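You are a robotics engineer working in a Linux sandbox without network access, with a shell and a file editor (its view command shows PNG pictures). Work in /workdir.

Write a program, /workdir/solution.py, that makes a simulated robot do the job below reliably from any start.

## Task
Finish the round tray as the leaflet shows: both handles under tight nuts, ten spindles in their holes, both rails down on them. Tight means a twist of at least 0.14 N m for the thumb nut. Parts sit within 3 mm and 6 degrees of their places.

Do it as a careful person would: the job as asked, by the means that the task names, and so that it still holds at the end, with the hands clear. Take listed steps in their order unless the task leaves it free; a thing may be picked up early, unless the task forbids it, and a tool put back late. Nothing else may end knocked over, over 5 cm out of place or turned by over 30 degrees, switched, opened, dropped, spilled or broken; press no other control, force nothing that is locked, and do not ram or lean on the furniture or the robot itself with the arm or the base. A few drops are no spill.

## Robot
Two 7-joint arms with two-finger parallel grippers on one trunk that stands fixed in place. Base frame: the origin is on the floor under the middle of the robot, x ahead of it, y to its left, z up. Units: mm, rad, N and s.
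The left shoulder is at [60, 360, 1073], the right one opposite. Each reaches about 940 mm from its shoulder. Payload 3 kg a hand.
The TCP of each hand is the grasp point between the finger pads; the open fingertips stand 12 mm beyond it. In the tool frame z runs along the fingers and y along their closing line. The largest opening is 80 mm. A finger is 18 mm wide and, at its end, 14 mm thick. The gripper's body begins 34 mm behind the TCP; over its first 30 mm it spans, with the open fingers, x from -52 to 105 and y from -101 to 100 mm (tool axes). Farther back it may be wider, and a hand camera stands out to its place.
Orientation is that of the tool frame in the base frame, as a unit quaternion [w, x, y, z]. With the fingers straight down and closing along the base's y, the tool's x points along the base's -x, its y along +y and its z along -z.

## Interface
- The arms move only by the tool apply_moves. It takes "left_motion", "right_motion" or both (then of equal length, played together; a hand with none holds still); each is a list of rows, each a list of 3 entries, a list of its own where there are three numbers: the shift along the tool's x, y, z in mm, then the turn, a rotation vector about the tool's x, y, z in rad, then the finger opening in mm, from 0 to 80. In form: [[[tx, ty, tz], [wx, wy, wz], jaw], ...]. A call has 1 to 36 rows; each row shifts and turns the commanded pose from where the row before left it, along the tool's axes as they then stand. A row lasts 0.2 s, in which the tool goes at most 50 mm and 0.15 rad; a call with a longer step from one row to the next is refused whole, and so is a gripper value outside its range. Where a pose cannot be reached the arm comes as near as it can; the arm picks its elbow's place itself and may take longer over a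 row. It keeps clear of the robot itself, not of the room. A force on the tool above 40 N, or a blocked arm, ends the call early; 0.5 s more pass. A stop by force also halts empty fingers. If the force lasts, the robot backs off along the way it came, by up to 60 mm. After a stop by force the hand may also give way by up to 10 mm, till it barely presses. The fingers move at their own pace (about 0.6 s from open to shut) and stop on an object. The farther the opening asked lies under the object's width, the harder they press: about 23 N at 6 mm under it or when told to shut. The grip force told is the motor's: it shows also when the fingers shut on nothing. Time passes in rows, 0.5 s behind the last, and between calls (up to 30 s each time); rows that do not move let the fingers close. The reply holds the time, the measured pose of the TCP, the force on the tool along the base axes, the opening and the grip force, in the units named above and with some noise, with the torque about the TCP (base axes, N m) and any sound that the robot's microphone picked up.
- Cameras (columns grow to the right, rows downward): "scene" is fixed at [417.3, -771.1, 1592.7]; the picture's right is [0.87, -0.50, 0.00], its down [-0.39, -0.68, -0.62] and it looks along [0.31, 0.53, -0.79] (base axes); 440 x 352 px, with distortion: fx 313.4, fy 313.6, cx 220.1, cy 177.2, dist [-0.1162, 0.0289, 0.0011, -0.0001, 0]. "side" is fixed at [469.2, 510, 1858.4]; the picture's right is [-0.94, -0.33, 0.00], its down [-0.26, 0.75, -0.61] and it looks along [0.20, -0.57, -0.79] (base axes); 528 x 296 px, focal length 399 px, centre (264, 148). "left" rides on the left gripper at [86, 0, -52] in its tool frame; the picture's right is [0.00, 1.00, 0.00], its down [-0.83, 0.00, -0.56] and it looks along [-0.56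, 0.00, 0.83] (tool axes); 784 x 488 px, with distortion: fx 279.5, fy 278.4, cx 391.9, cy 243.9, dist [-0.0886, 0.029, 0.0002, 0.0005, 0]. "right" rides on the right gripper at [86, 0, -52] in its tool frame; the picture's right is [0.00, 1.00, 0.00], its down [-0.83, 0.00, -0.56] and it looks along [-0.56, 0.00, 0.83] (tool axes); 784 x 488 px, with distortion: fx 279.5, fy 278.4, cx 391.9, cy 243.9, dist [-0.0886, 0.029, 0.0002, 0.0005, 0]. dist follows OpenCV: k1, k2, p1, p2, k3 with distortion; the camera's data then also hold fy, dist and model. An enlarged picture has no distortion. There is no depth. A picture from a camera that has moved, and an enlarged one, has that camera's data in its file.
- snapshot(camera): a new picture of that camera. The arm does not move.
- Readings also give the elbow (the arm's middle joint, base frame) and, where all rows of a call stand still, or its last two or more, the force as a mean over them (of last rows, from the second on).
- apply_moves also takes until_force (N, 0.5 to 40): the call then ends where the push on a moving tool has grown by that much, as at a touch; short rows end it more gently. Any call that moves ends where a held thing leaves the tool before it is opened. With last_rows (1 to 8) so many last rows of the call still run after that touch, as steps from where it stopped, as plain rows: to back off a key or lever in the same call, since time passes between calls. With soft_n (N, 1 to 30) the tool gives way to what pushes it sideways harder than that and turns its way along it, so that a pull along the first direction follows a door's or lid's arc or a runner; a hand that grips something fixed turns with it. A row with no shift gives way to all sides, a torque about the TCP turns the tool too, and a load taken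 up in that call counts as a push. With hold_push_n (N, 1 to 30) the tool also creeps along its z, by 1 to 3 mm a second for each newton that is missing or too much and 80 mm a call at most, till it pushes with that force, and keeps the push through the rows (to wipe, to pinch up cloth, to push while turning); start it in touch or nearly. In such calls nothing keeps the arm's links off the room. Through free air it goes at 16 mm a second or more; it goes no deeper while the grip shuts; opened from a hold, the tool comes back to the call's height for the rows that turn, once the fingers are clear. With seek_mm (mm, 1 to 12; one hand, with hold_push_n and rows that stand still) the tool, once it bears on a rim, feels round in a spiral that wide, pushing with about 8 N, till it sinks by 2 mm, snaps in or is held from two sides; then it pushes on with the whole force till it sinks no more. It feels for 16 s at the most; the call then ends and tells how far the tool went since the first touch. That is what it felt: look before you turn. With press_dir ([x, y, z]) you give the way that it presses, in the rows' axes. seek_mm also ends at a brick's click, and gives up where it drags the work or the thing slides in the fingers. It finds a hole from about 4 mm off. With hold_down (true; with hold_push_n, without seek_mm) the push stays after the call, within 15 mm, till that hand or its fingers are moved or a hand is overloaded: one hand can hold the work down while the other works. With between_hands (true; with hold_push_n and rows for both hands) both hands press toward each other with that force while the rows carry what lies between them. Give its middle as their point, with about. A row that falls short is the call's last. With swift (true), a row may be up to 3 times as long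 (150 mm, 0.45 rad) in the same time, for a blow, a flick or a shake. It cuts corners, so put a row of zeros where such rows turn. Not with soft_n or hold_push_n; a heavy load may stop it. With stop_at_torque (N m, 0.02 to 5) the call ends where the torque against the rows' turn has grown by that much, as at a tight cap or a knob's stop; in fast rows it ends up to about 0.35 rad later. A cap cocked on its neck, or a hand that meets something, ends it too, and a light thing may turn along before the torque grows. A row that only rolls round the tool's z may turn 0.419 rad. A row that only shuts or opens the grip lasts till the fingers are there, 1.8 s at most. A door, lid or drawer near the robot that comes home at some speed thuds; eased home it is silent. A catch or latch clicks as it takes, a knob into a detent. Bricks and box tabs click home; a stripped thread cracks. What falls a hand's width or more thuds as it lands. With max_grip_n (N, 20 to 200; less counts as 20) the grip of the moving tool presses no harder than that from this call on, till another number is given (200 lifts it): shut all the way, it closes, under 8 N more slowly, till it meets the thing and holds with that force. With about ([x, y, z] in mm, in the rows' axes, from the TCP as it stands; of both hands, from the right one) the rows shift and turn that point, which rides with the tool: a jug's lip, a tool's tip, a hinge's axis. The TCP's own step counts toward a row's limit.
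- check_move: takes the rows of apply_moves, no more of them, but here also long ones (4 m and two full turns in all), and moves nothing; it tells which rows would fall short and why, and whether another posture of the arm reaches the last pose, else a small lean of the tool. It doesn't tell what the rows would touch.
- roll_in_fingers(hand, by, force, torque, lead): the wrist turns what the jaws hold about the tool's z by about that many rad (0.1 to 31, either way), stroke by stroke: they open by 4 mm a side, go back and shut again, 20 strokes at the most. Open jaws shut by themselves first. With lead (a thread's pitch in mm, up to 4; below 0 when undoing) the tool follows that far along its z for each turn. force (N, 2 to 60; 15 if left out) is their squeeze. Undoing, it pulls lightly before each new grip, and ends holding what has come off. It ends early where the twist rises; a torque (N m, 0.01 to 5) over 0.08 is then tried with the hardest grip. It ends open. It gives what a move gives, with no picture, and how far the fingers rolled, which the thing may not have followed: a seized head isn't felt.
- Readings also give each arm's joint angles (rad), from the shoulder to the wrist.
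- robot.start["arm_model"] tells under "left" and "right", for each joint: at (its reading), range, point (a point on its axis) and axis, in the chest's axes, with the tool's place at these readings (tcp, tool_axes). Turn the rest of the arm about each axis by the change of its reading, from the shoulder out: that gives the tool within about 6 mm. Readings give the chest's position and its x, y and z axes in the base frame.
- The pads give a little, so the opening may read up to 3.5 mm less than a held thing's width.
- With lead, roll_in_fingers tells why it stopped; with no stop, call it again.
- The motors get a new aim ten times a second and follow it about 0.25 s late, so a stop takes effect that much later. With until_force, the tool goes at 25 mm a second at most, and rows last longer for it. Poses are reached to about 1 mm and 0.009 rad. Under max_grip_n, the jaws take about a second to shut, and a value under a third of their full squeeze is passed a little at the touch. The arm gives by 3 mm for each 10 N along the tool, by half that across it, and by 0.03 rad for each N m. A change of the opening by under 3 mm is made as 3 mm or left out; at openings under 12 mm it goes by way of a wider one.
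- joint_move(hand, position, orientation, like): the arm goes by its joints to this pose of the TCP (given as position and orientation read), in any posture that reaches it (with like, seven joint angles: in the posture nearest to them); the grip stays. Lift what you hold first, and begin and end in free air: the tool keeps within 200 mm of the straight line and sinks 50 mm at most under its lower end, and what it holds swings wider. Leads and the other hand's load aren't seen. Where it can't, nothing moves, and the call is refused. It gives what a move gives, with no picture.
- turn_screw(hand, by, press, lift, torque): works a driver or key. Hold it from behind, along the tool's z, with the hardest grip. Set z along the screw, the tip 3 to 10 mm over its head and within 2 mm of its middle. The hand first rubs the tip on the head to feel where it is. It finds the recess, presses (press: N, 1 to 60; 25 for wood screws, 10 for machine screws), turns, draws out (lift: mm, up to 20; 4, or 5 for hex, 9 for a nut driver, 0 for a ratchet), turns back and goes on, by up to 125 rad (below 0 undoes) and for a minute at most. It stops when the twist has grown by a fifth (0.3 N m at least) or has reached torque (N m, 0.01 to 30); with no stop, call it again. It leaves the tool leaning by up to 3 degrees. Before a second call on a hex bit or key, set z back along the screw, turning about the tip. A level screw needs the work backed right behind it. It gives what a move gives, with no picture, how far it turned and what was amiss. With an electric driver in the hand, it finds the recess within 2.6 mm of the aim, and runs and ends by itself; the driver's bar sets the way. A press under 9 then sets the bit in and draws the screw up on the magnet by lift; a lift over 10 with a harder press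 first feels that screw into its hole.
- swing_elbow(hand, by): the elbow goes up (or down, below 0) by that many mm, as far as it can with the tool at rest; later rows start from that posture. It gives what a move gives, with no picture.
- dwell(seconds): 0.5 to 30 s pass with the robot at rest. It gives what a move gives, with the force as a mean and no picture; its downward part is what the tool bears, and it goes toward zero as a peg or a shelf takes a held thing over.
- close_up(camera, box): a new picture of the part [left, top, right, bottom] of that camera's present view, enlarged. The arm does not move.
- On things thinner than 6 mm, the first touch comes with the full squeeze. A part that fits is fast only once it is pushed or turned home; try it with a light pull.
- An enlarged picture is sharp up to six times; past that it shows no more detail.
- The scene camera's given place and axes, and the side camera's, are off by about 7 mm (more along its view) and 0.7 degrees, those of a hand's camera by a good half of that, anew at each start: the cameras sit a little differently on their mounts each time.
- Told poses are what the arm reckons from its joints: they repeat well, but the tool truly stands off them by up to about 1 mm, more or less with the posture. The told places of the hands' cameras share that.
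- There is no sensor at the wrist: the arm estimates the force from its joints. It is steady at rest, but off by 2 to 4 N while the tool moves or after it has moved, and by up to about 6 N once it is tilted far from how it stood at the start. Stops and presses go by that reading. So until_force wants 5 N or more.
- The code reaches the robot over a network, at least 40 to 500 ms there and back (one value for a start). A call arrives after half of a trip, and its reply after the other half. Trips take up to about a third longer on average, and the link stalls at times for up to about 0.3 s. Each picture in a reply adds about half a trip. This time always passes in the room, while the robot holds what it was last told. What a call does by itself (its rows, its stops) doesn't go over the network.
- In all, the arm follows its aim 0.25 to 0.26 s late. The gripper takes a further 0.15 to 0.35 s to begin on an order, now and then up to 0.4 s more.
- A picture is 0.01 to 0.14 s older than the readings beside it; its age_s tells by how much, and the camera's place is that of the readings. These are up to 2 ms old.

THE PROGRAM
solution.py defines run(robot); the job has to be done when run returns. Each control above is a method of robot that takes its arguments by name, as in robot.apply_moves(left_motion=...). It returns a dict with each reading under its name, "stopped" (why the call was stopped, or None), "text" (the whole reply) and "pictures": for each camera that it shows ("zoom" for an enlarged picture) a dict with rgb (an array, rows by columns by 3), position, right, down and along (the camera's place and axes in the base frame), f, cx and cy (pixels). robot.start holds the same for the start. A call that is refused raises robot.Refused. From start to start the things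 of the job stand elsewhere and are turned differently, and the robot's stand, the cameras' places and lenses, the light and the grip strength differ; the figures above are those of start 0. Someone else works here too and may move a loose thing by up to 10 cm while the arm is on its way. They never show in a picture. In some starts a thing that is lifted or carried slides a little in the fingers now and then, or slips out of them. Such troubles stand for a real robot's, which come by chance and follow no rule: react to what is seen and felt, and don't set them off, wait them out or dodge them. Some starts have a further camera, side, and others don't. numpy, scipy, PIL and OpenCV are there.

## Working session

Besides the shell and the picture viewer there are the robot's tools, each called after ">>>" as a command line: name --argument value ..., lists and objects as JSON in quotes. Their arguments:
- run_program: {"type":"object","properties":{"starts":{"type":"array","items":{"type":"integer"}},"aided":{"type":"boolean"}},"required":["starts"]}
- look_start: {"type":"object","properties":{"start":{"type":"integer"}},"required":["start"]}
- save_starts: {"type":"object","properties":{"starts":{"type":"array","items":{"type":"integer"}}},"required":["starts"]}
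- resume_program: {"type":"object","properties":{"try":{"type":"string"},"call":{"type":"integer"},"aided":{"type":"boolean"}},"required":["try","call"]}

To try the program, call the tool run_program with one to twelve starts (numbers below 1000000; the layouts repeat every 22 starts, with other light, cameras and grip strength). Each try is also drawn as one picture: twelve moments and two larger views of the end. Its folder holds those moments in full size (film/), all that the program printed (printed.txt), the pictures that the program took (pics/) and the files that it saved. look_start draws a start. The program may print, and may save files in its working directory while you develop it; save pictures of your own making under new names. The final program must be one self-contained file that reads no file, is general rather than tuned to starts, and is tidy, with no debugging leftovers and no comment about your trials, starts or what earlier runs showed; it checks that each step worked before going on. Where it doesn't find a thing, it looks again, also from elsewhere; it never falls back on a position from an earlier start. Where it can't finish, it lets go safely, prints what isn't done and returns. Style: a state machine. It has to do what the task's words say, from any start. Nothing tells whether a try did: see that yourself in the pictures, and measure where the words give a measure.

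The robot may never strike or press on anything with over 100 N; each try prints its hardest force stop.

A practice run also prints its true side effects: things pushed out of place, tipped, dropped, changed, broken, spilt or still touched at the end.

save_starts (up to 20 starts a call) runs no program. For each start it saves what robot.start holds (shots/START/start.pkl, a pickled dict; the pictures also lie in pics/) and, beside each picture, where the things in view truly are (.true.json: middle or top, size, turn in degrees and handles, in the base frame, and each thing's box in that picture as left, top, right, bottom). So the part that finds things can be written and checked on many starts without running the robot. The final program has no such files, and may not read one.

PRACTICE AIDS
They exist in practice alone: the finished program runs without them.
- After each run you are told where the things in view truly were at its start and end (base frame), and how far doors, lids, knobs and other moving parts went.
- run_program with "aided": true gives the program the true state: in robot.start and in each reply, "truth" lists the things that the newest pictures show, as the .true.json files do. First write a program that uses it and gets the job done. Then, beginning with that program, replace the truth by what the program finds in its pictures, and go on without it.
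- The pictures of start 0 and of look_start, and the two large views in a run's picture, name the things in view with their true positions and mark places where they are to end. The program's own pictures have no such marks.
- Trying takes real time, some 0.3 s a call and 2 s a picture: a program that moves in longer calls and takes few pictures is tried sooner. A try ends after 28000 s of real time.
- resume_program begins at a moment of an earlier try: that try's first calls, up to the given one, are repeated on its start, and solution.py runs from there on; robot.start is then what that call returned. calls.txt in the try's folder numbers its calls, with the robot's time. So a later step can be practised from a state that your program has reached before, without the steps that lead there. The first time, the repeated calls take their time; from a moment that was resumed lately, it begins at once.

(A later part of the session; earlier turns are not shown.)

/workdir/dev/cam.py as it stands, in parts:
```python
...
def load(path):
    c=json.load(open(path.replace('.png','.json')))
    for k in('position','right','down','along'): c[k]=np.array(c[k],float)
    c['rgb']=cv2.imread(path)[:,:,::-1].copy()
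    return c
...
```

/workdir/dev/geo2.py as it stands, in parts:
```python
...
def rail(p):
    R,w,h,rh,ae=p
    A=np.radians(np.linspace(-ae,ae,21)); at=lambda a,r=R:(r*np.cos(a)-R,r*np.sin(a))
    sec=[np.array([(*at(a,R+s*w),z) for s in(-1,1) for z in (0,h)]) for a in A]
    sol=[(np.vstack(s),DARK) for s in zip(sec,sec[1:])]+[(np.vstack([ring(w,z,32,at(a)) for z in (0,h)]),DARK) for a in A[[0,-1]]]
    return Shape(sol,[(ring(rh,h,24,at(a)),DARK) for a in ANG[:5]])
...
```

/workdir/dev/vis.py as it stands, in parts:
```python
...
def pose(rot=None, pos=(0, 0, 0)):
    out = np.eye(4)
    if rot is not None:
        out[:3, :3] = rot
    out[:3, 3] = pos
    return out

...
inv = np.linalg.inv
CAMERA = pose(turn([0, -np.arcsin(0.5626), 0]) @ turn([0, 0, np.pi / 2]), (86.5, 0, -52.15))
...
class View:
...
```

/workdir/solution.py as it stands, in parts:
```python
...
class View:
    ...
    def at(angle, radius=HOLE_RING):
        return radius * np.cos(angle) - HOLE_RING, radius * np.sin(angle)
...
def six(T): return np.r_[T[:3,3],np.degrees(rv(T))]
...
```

View /tmp/s.png

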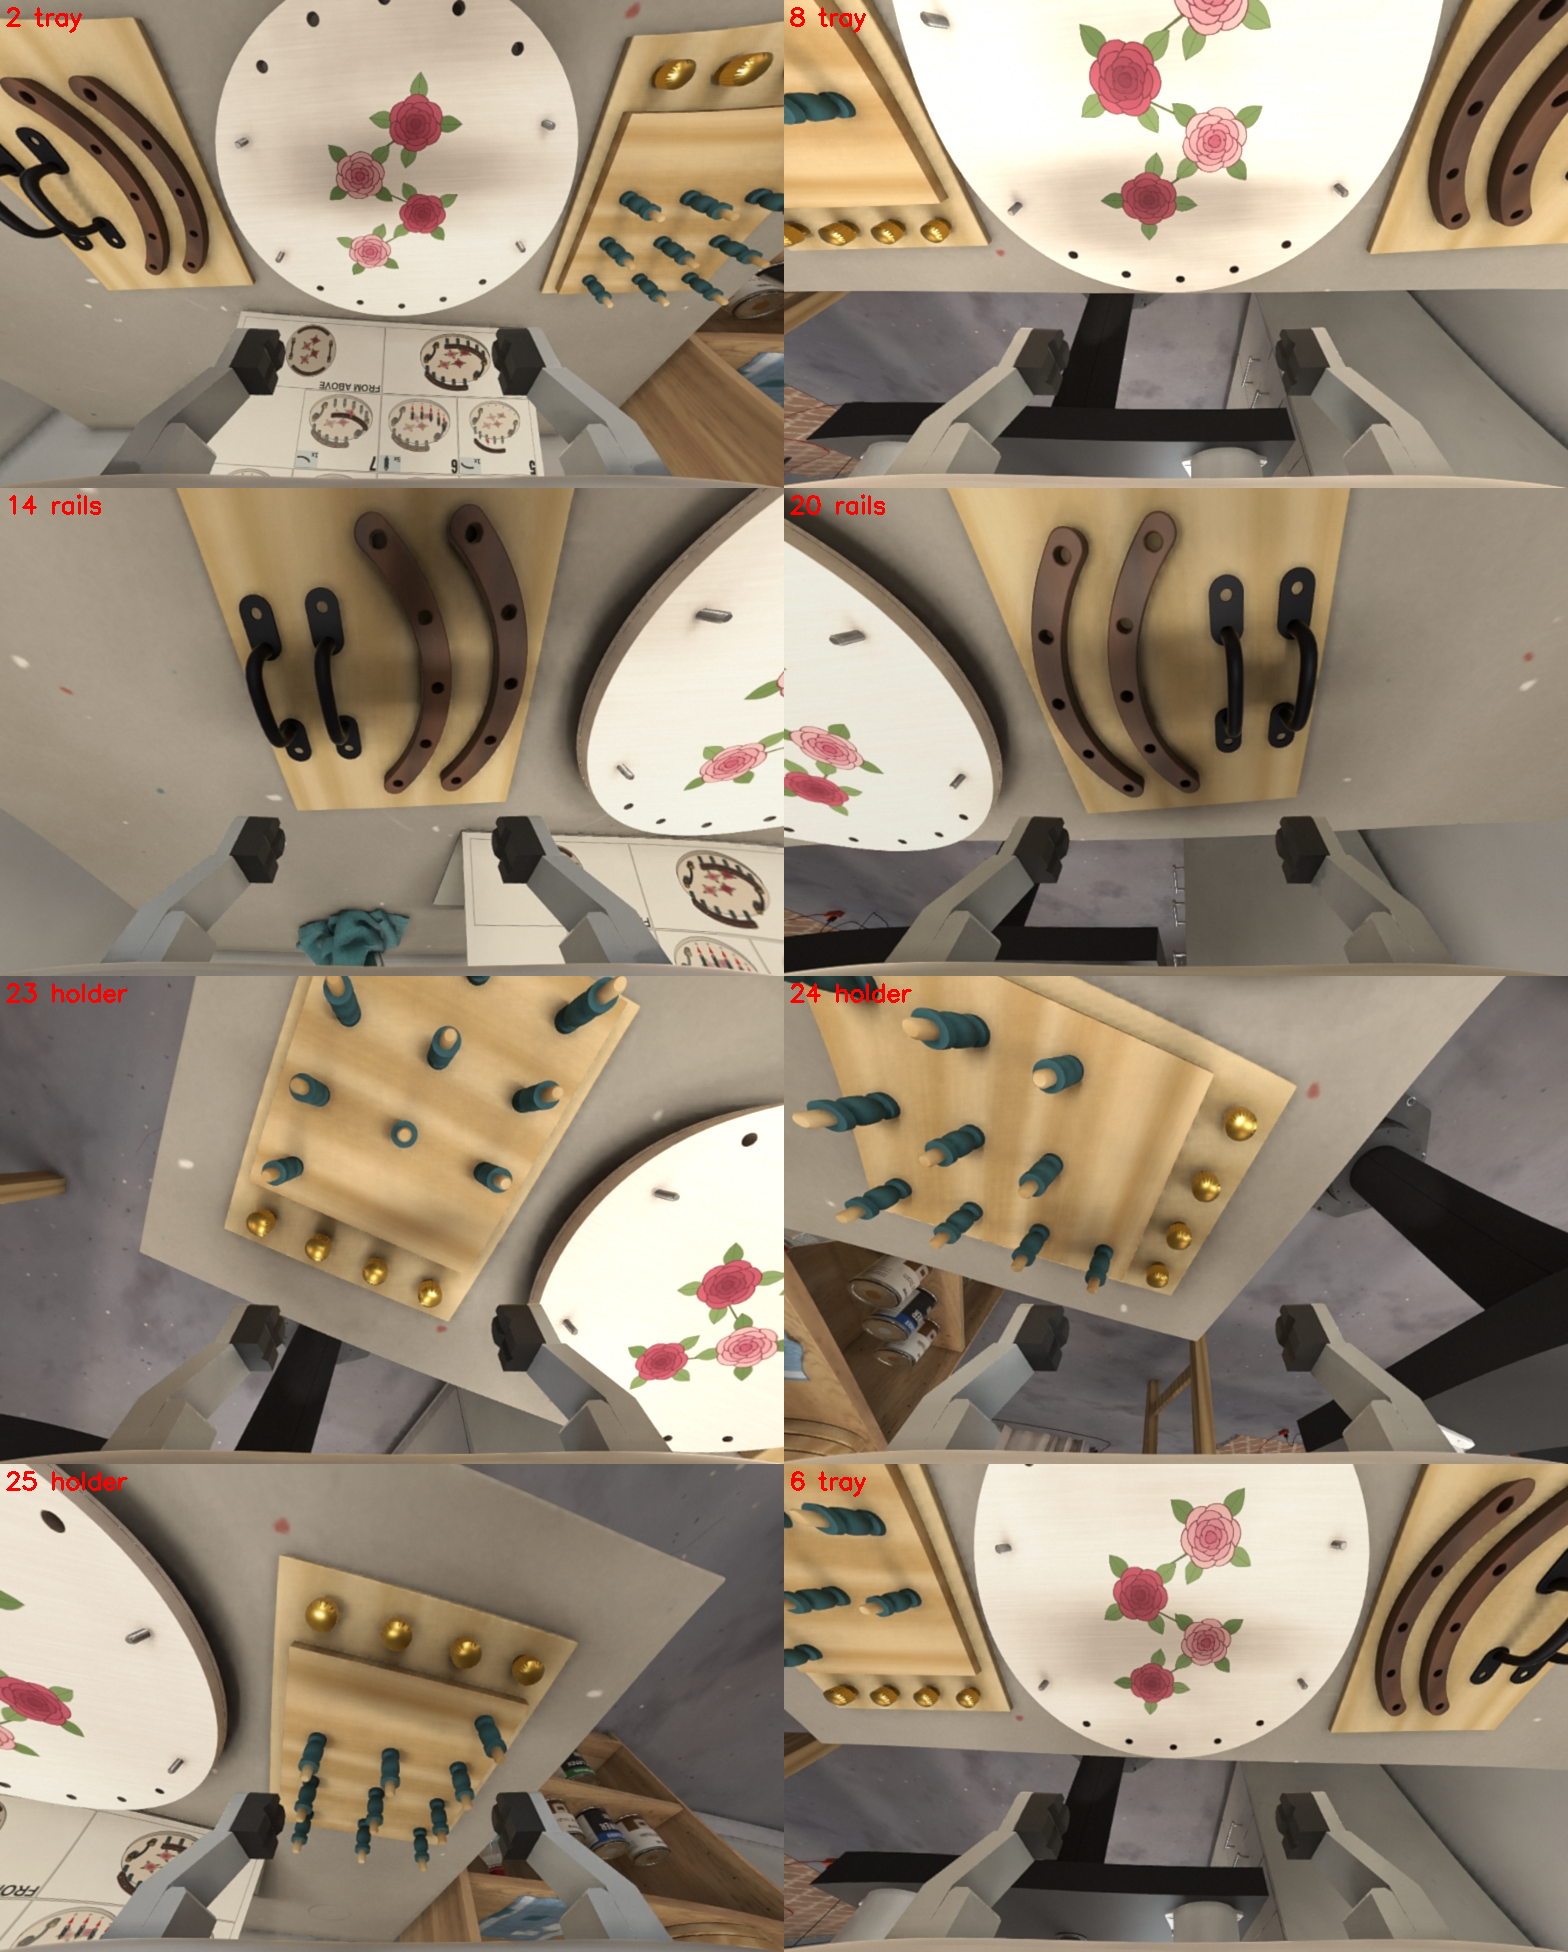

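```bash
cd /workdir && cat > /tmp/c1.py <<'E'
import sys; sys.path.insert(0,'dev')
from vis import *
import pickle,json
np.set_printoptions(precision=2,suppress=True,linewidth=220)
def qmat(q): return Rotation.from_quat([q[1],q[2],q[3],q[0]]).as_matrix()
for s in range(22):
    st=pickle.load(open(f'shots/{s}/start.pkl','rb'))
    p=st['pictures']['right']
    if s==0: print(st.keys(), {k:(v if k!='rgb' else v.shape) for k,v in p.items()}, st['right_orientation'])
    T=pose(qmat(st['right_orientation']),st['right_position'])
    v=View(p,np.zeros(6)); M=inv(T)@v.told
    tr=json.load(open(f'shots/{s}/pics/000_scene.true.json'))['things']
    tray=[t for t in tr if 'tray' in t['name']][0]
    print(s,M[:3,3],np.degrees(Rotation.from_matrix(CAMERA[:3,:3].T@M[:3,:3]).as_rotvec()),p['rgb'].shape,p['f'],p.get('fy'),p['cx'],p['cy'],p.get('dist'),tray['centre'],tray['size'],list(st['pictures']))
E
python3 /tmp/c1.py; tail -n 12 runs/021_start0/printed.txt | cut -c1-250; ls runs/021_start0; tail -n 5 runs/021_start0/calls.txt | cut -c1-200
```

```text
dict_keys(['stopped', 'text', 'clock', 'left_position', 'left_orientation', 'left_ft_force', 'left_ft_torque', 'left_width', 'left_grip_force', 'left_joint angles', 'left_elbow', 'right_position', 'right_orientation', 'right_ft_force', 'right_ft_torque', 'right_width', 'right_grip_force', 'right_joint angles', 'right_elbow', 'chest position', 'chest axes', 'pictures', 'arm_model']) {'position': array([ 324.6, -329.3, 1052.6]), 'right': array([0., 1., 0.]), 'down': array([ 0.83, -0.  ,  0.56]), 'along': array([ 0.56,  0.  , -0.83]), 'f': 279.5, 'cx': 391.9, 'cy': 243.9, 'fy': 278.4, 'dist': array([-0.09,  0.03,  0.  ,  0.  ,  0.  ]), 'model': 'radial', 'age_s': 0.013, 'rgb': (488, 784, 3)} [0.001, 0.001, 1.0, 0.001]
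0 [ 86.6    0.33 -52.07] [-0.02  0.01 -0.02] (488, 784, 3) 279.5 278.4 391.9 243.9 [-0.09  0.03  0.    0.    0.  ] [757.0, -256.0, 747.0] [320.0, 320.0, 54.0] ['scene', 'right', 'left', 'side']
1 [ 86.4  -0.2 -52.4] [ 0.04 -0.05 -0.06] (488, 784, 3) 279.5 278.4 391.9 243.9 [-0.09  0.03  0.    0.    0.  ] [765.0, -265.0, 747.0] [320.0, 320.0, 54.0] ['scene', 'right', 'left', 'side']
2 [ 86.1   0.3 -52.2] [-0.01 -0.02 -0.1 ] (488, 784, 3) 279.5 278.4 391.9 243.9 [-0.09  0.03  0.    0.    0.  ] [752.0, -269.0, 747.0] [320.0, 320.0, 54.0] ['scene', 'right', 'left', 'side']
3 [ 86.5   0.3 -52.1] [0.04 0.02 0.01] (488, 784, 3) 279.5 278.4 391.9 243.9 [-0.09  0.03  0.    0.    0.  ] [772.0, -266.0, 747.0] [320.0, 320.0, 54.0] ['scene', 'right', 'left', 'side']
4 [ 85.9   0.  -52.2] [ 0.01  0.05 -0.02] (488, 784, 3) 279.5 278.4 391.9 243.9 [-0.09  0.03  0.    0.    0.  ] [757.0, -264.0, 747.0] [320.0, 320.0, 54.0] ['scene', 'right', 'left', 'side']
5 [ 86.6  -0.5 -52.1] [-0.09 -0.03 -0.02] (488, 784, 3) 279.5 278.4 391.9 243.9 [-0.09  0.03  0.    0.    0.  ] [767.0, -246.0, 747.0] [320.0, 320.0, 54.0] ['scene', 'right', 'left', 'side']
6 [ 86.7  -0.1 -52.1] [0.1  0.06 0.01] (488, 784, 3) 279.5 278.4 391.9 243.9 [-0.09  0.03  0.    0.    0.  ] [747.0, -260.0, 747.0] [320.0, 320.0, 54.0] ['scene', 'right', 'left', 'side']
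7 [ 86.9   -0.17 -52.03] [-0.03  0.06  0.08] (488, 784, 3) 279.5 278.4 391.9 243.9 [-0.09  0.03  0.    0.    0.  ] [762.0, -270.0, 747.0] [320.0, 320.0, 54.0] ['scene', 'right', 'left', 'side']
8 [ 86.9   -0.37 -51.93] [-0.05  0.07 -0.03] (488, 784, 3) 279.5 278.4 391.9 243.9 [-0.09  0.03  0.    0.    0.  ] [768.0, -271.0, 747.0] [320.0, 320.0, 54.0] ['scene', 'right', 'left', 'side']
9 [ 86.6    0.47 -52.1 ] [ 0.05 -0.    0.09] (488, 784, 3) 279.5 278.4 391.9 243.9 [-0.09  0.03  0.    0.    0.  ] [747.0, -255.0, 747.0] [320.0, 320.0, 54.0] ['scene', 'right', 'left', 'side']
10 [ 86.7   0.  -52.3] [ 0.04 -0.    0.03] (488, 784, 3) 279.5 278.4 391.9 243.9 [-0.09  0.03  0.    0.    0.  ] [768.0, -259.0, 747.0] [320.0, 320.0, 54.0] ['scene', 'right', 'left', 'side']
11 [ 86.4  -0.3 -52.3] [-0.06  0.12 -0.05] (488, 784, 3) 279.5 278.4 391.9 243.9 [-0.09  0.03  0.    0.    0.  ] [745.0, -261.0, 747.0] [320.0, 320.0, 54.0] ['scene', 'right', 'left', 'side']
12 [ 86.    0.2 -52.1] [0.09 0.01 0.05] (488, 784, 3) 279.5 278.4 391.9 243.9 [-0.09  0.03  0.    0.    0.  ] [762.0, -266.0, 747.0] [320.0, 320.0, 54.0] ['scene', 'right', 'left', 'side']
13 [ 86.6   0.1 -52.2] [-0.01 -0.04 -0.05] (488, 784, 3) 279.5 278.4 391.9 243.9 [-0.09  0.03  0.    0.    0.  ] [770.0, -271.0, 747.0] [320.0, 320.0, 54.0] ['scene', 'right', 'left', 'side']
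14 [ 86.2   -0.3  -52.17] [ 0.01 -0.1   0.05] (488, 784, 3) 279.5 278.4 391.9 243.9 [-0.09  0.03  0.    0.    0.  ] [754.0, -260.0, 747.0] [320.0, 320.0, 54.0] ['scene', 'right', 'left', 'side']
15 [ 86.6   0.1 -52.1] [-0.05 -0.07 -0.04] (488, 784, 3) 279.5 278.4 391.9 243.9 [-0.09  0.03  0.    0.    0.  ] [765.0, -274.0, 747.0] [320.0, 320.0, 54.0] ['scene', 'right', 'left', 'side']
16 [ 86.2   -0.53 -52.1 ] [-0.01 -0.01  0.08] (488, 784, 3) 279.5 278.4 391.9 243.9 [-0.09  0.03  0.    0.    0.  ] [751.0, -280.0, 747.0] [320.0, 320.0, 54.0] ['scene', 'right', 'left', 'side']
17 [ 86.4  -0.5 -52.1] [-0.07 -0.03 -0.04] (488, 784, 3) 279.5 278.4 391.9 243.9 [-0.09  0.03  0.    0.    0.  ] [745.0, -253.0, 747.0] [320.0, 320.0, 54.0] ['scene', 'right', 'left', 'side']
18 [ 86.6   0.  -52. ] [ 0.11 -0.04  0.08] (488, 784, 3) 279.5 278.4 391.9 243.9 [-0.09  0.03  0.    0.    0.  ] [777.0, -262.0, 747.0] [320.0, 320.0, 54.0] ['scene', 'right', 'left', 'side']
19 [ 86.7    0.   -52.13] [0.02 0.01 0.11] (488, 784, 3) 279.5 278.4 391.9 243.9 [-0.09  0.03  0.    0.    0.  ] [765.0, -265.0, 747.0] [320.0, 320.0, 54.0] ['scene', 'right', 'left', 'side']
20 [ 86.8   -0.27 -52.3 ] [-0.08  0.01 -0.06] (488, 784, 3) 279.5 278.4 391.9 243.9 [-0.09  0.03  0.    0.    0.  ] [765.0, -265.0, 747.0] [320.0, 320.0, 54.0] ['scene', 'right', 'left', 'side']
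21 [ 86.8   0.  -52.1] [ 0.06  0.01 -0.05] (488, 784, 3) 279.5 278.4 391.9 243.9 [-0.09  0.03  0.    0.    0.  ] [766.0, -266.0, 747.0] [320.0, 320.0, 54.0] ['scene', 'right', 'left', 'side']
  at [ 0.51  0.2   6.63 -0.09 -0.1   0.12]
r go [ 833.52 -252.63  812.37] {'until_force': 7} -> [ 833.2 -252.8  812.8] yaw 1.58 f [ 0.6 -1.   1.1] t [ 0.12 -0.17  0.05] w 20.2 23.8  [] 407.0
  at [-0.36 -0.17  4.43 -0.01  0.14 -0.37]
r go [ 833.52 -252.63  809.87] {'until_force': 7} -> [ 833.2 -252.6  810.1] yaw 1.58 f [0.2 0.2 1.9] t [ 0.1  -0.14  0.07] w 20.2 23.4  [] 408.6
  at [-0.36  0.03  1.73 -0.01  0.14 -0.37]
r go [ 833.52 -252.63  808.37] {'until_force': 7} -> [ 833.3 -252.9  809. ] yaw 1.59 f [0.  0.1 2.4] t [ 0.15 -0.16  0.04] w 20.2 23.0  [] 410.0
  at [-0.24 -0.25  0.63  0.07  0.06  0.2 ]
   truth [([815.0, -253.0, 801.0], -89.0, 0), ([764.0, -545.0, 736.0], 4.0, 0)]
r go [ 833.41 -252.76  808.69]  -> [ 833.3 -252.8  807.9] yaw 1.59 f [ 0.4 -1.7  2.2] t [ 0.31 -0.13 -0.01] w 32.0 0.2  [] 411.8
r go [ 833.3 -252.8  857.9]  -> [ 833.8 -253.1  858.1] yaw 1.59 f [ 0.  -1.4  1.4] t [ 0.12 -0.27 -0.12] w 32.0 0.0  [] 413.7
[-0.52 -0.13  0.33  0.19  0.91  0.25] 0.8068535825545171
   truth [([815.0, -254.0, 801.0], -89.0, 0), ([764.0, -545.0, 736.0], 4.0, 0)]
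calls.txt
film
film.png
log_right.pkl
ov_00.png
ov_01.png
ov_02.png
pics
printed.txt
solution.py
219 410.0 s apply_moves
220 410.2 s snapshot
221 411.8 s apply_moves
222 413.7 s apply_moves
223 414.0 s snapshot
```

```bash
mkdir -p /workdir/dev/src && cd /workdir && cat > dev/src/1_geometry.py <<'E'
"""Finishes the round tray in the leaflet's order: handles, nuts, far spindles and rail, near spindles and rail.

The right arm does the work and sees with its hand camera; the left arm keeps out of the way.
Poses are 4 x 4 matrices in the base frame unless said otherwise. Units are mm, rad and N.
"""
from dataclasses import dataclass, field
from enum import Enum, auto
from itertools import product

import cv2
import numpy as np
from numpy.linalg import inv, norm
from scipy.spatial.transform import Rotation

# ---------------------------------------------------------------- geometry

SHOULDER = np.array([60.0, -360.0, 1073.0])
FINGERS_DOWN = np.diag([-1.0, 1.0, -1.0])
UP = np.array([0.0, 0.0, 1.0])


def turn(vector):
    return Rotation.from_rotvec(vector).as_matrix()


def pose(rotation, position=(0, 0, 0)):
    out = np.eye(4)
    out[:3, :3], out[:3, 3] = rotation, position
    return out


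def flat(x, y, z, yaw=0.0):
    return pose(turn([0, 0, yaw]), (x, y, z))


def nudge(six):
    """The pose given by a shift and a rotation vector."""
    return pose(turn(six[3:]), six[:3])


def offset(start, end):
    """The shift and the rotation vector that lead from one pose to another, in the axes of the first."""
    step = inv(start) @ end
    return np.concatenate([step[:3, 3], Rotation.from_matrix(step[:3, :3]).as_rotvec()])


def carry(frame, points):
    return np.asarray(points, float) @ frame[:3, :3].T + frame[:3, 3]


def raised(frame, height):
    return flat(0, 0, height) @ frame


def heading(frame):
    return np.arctan2(frame[1, 0], frame[0, 0])


def bearing(point):
    """The direction in which a point lies from the right shoulder."""
    return np.arctan2(point[1] - SHOULDER[1], point[0] - SHOULDER[0])


def tool_at(position, yaw, lean=(0, 0)):
    """Fingers down, turned by yaw, then leaning so that they point along the level vector lean."""
    return pose(turn([lean[1], -lean[0], 0]) @ turn([0, 0, yaw]) @ FINGERS_DOWN, position)


def yaw_and_lean(tool):
    """The inverse of tool_at, with the yaw counted so that the wrist need not pass its stop."""
    along = tool[:3, 2]
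    level = max(np.hypot(along[0], along[1]), 1e-9)
    lean = along[:2] / level * np.arctan2(level, -along[2])
    yaw = heading(turn([-lean[1], lean[0], 0]) @ tool[:3, :3] @ FINGERS_DOWN)
    stop = bearing(tool[:3, 3]) - 2.3
    return stop + (yaw - stop) % (2 * np.pi), lean


def ring(radius, z=0.0, count=32, centre=(0, 0)):
    angles = np.arange(count) * 2 * np.pi / count
    return np.column_stack([centre[0] + radius * np.cos(angles), centre[1] + radius * np.sin(angles),
                            np.full(count, float(z))])


def block(xs, ys, zs):
    return np.array(list(product(xs, ys, zs)), float)


E
cat > dev/src/4_arm.py <<'E'
# ---------------------------------------------------------------- the arm

class Arm:
    """One arm. It keeps track of the commanded pose and turns goals into rows."""

    def __init__(self, robot, side):
        self.robot, self.side = robot, side
        self.read(robot.start)
        self.jaw = 80.0

    def read(self, reply, aim=None):
        w, x, y, z = reply[self.side + '_orientation']
        self.tool = pose(Rotation.from_quat([x, y, z, w]).as_matrix(), reply[self.side + '_position'])
        self.width = reply[self.side + '_width']
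        self.force = np.array(reply[self.side + '_ft_force'])
        self.stopped = reply['stopped']
        self.astray = aim is not None and (bool(self.stopped) or norm(offset(aim, self.tool)[:3]) > 4)
        self.aim = self.tool if aim is None or self.astray else aim @ nudge(0.4 * offset(aim, self.tool))

    def follow(self, poses, jaws, **guard):
        """Passes through the poses, one a row. Tells whether the arm got to the end."""
        for first in range(0, len(poses), 36):
            rows, aim = [], self.aim
            for goal, jaw in zip(poses[first:first + 36], jaws[first:]):
                step = offset(aim, goal)
                step = np.concatenate([step[:3].round(1), step[3:].round(3)])
                rows.append([step[:3].tolist(), step[3:].tolist(), float(jaw)])
                aim = aim @ nudge(step)
            self.read(self.robot.apply_moves(**{self.side + '_motion': rows}, **guard), aim)
            if self.astray:
                return False
        return True

    def move(self, *goals, step=35.0, jaw=None, rest=0, **guard):
        """Goes to the goals one after the other, along straight lines, and rests for so many rows."""
        self.jaw = self.jaw if jaw is None else jaw
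        poses = [self.aim]
        for goal in goals:
            start, end = (np.hstack([frame[:3, 3], *yaw_and_lean(frame)]) for frame in (poses[-1], goal))
            way = end - start
            count = int(np.ceil(max(norm(way[:3]) / step, (abs(way[3]) + norm(way[4:])) / 0.13, 1)))
            poses += [tool_at(at[:3], at[3], at[4:]) for at in np.linspace(start, end, count + 1)[1:]]
        poses = poses[1:] + poses[-1:] * rest
        return self.follow(poses, [self.jaw] * len(poses), **guard)

    def set_jaw(self, jaw):
        return self.move(jaw=jaw, rest=2)


E
cat > /tmp/collect.py <<'E'
import pickle
def run(robot):
    L=Arm(robot,'left'); R=Arm(robot,'right'); log=[]
    L.move(pose(L.tool[:3,:3],[400,420,1050]))
    def look(tag,box=None):
        p=robot.snapshot(camera='right')['pictures']['right'] if box is None else robot.close_up(camera='right',box=box)['pictures']['zoom']
        log.append((tag,p,R.tool.copy(),R.width))
    for y in (-160,-460):
        R.move(tool_at([620,y,1050],0),rest=2); look('out')
    tr=[t for t in robot.start['truth'] if 'tray' in t['name']][0]; x,y,_=tr['centre']
    for tag,p,ys in (('tray',[x,y,950],(-1.57,0,1.57,3.14)),('holder',[x-80,y+280,950],(3.14,1.57,0,-1.57)),('rails',[x-20,y-300,950],(-1.57,0,1.57,3.14))):
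        for a in ys:
            ok=R.move(tool_at(p,a+bearing(p)),rest=2); look(tag); print(tag,a,ok,R.tool[:3,3])
        if tag=='tray':
            for q,a,lean in (([x-20,y,900],3.14,(0.4,0)),([x-40,y-40,900],3.14,(0,-0.35)),([x-40,y+40,900],3.14,(0,0.35))):
                ok=R.move(tool_at(q,a,lean),rest=2); look('lean'); print(tag,a,ok,R.tool[:3,3])
            R.move(tool_at([x-50,y+40,810],3.14),jaw=30,rest=2); look('fingers'); look('fingers',[262,250,522,412])
            R.move(raised(R.aim,130),jaw=80)
    pickle.dump((log,robot.start['truth']),open('views.pkl','wb'))
    print(R.stopped)
E
cat dev/src/1_geometry.py dev/src/4_arm.py /tmp/collect.py > solution.py
```

```text
(no output)
```

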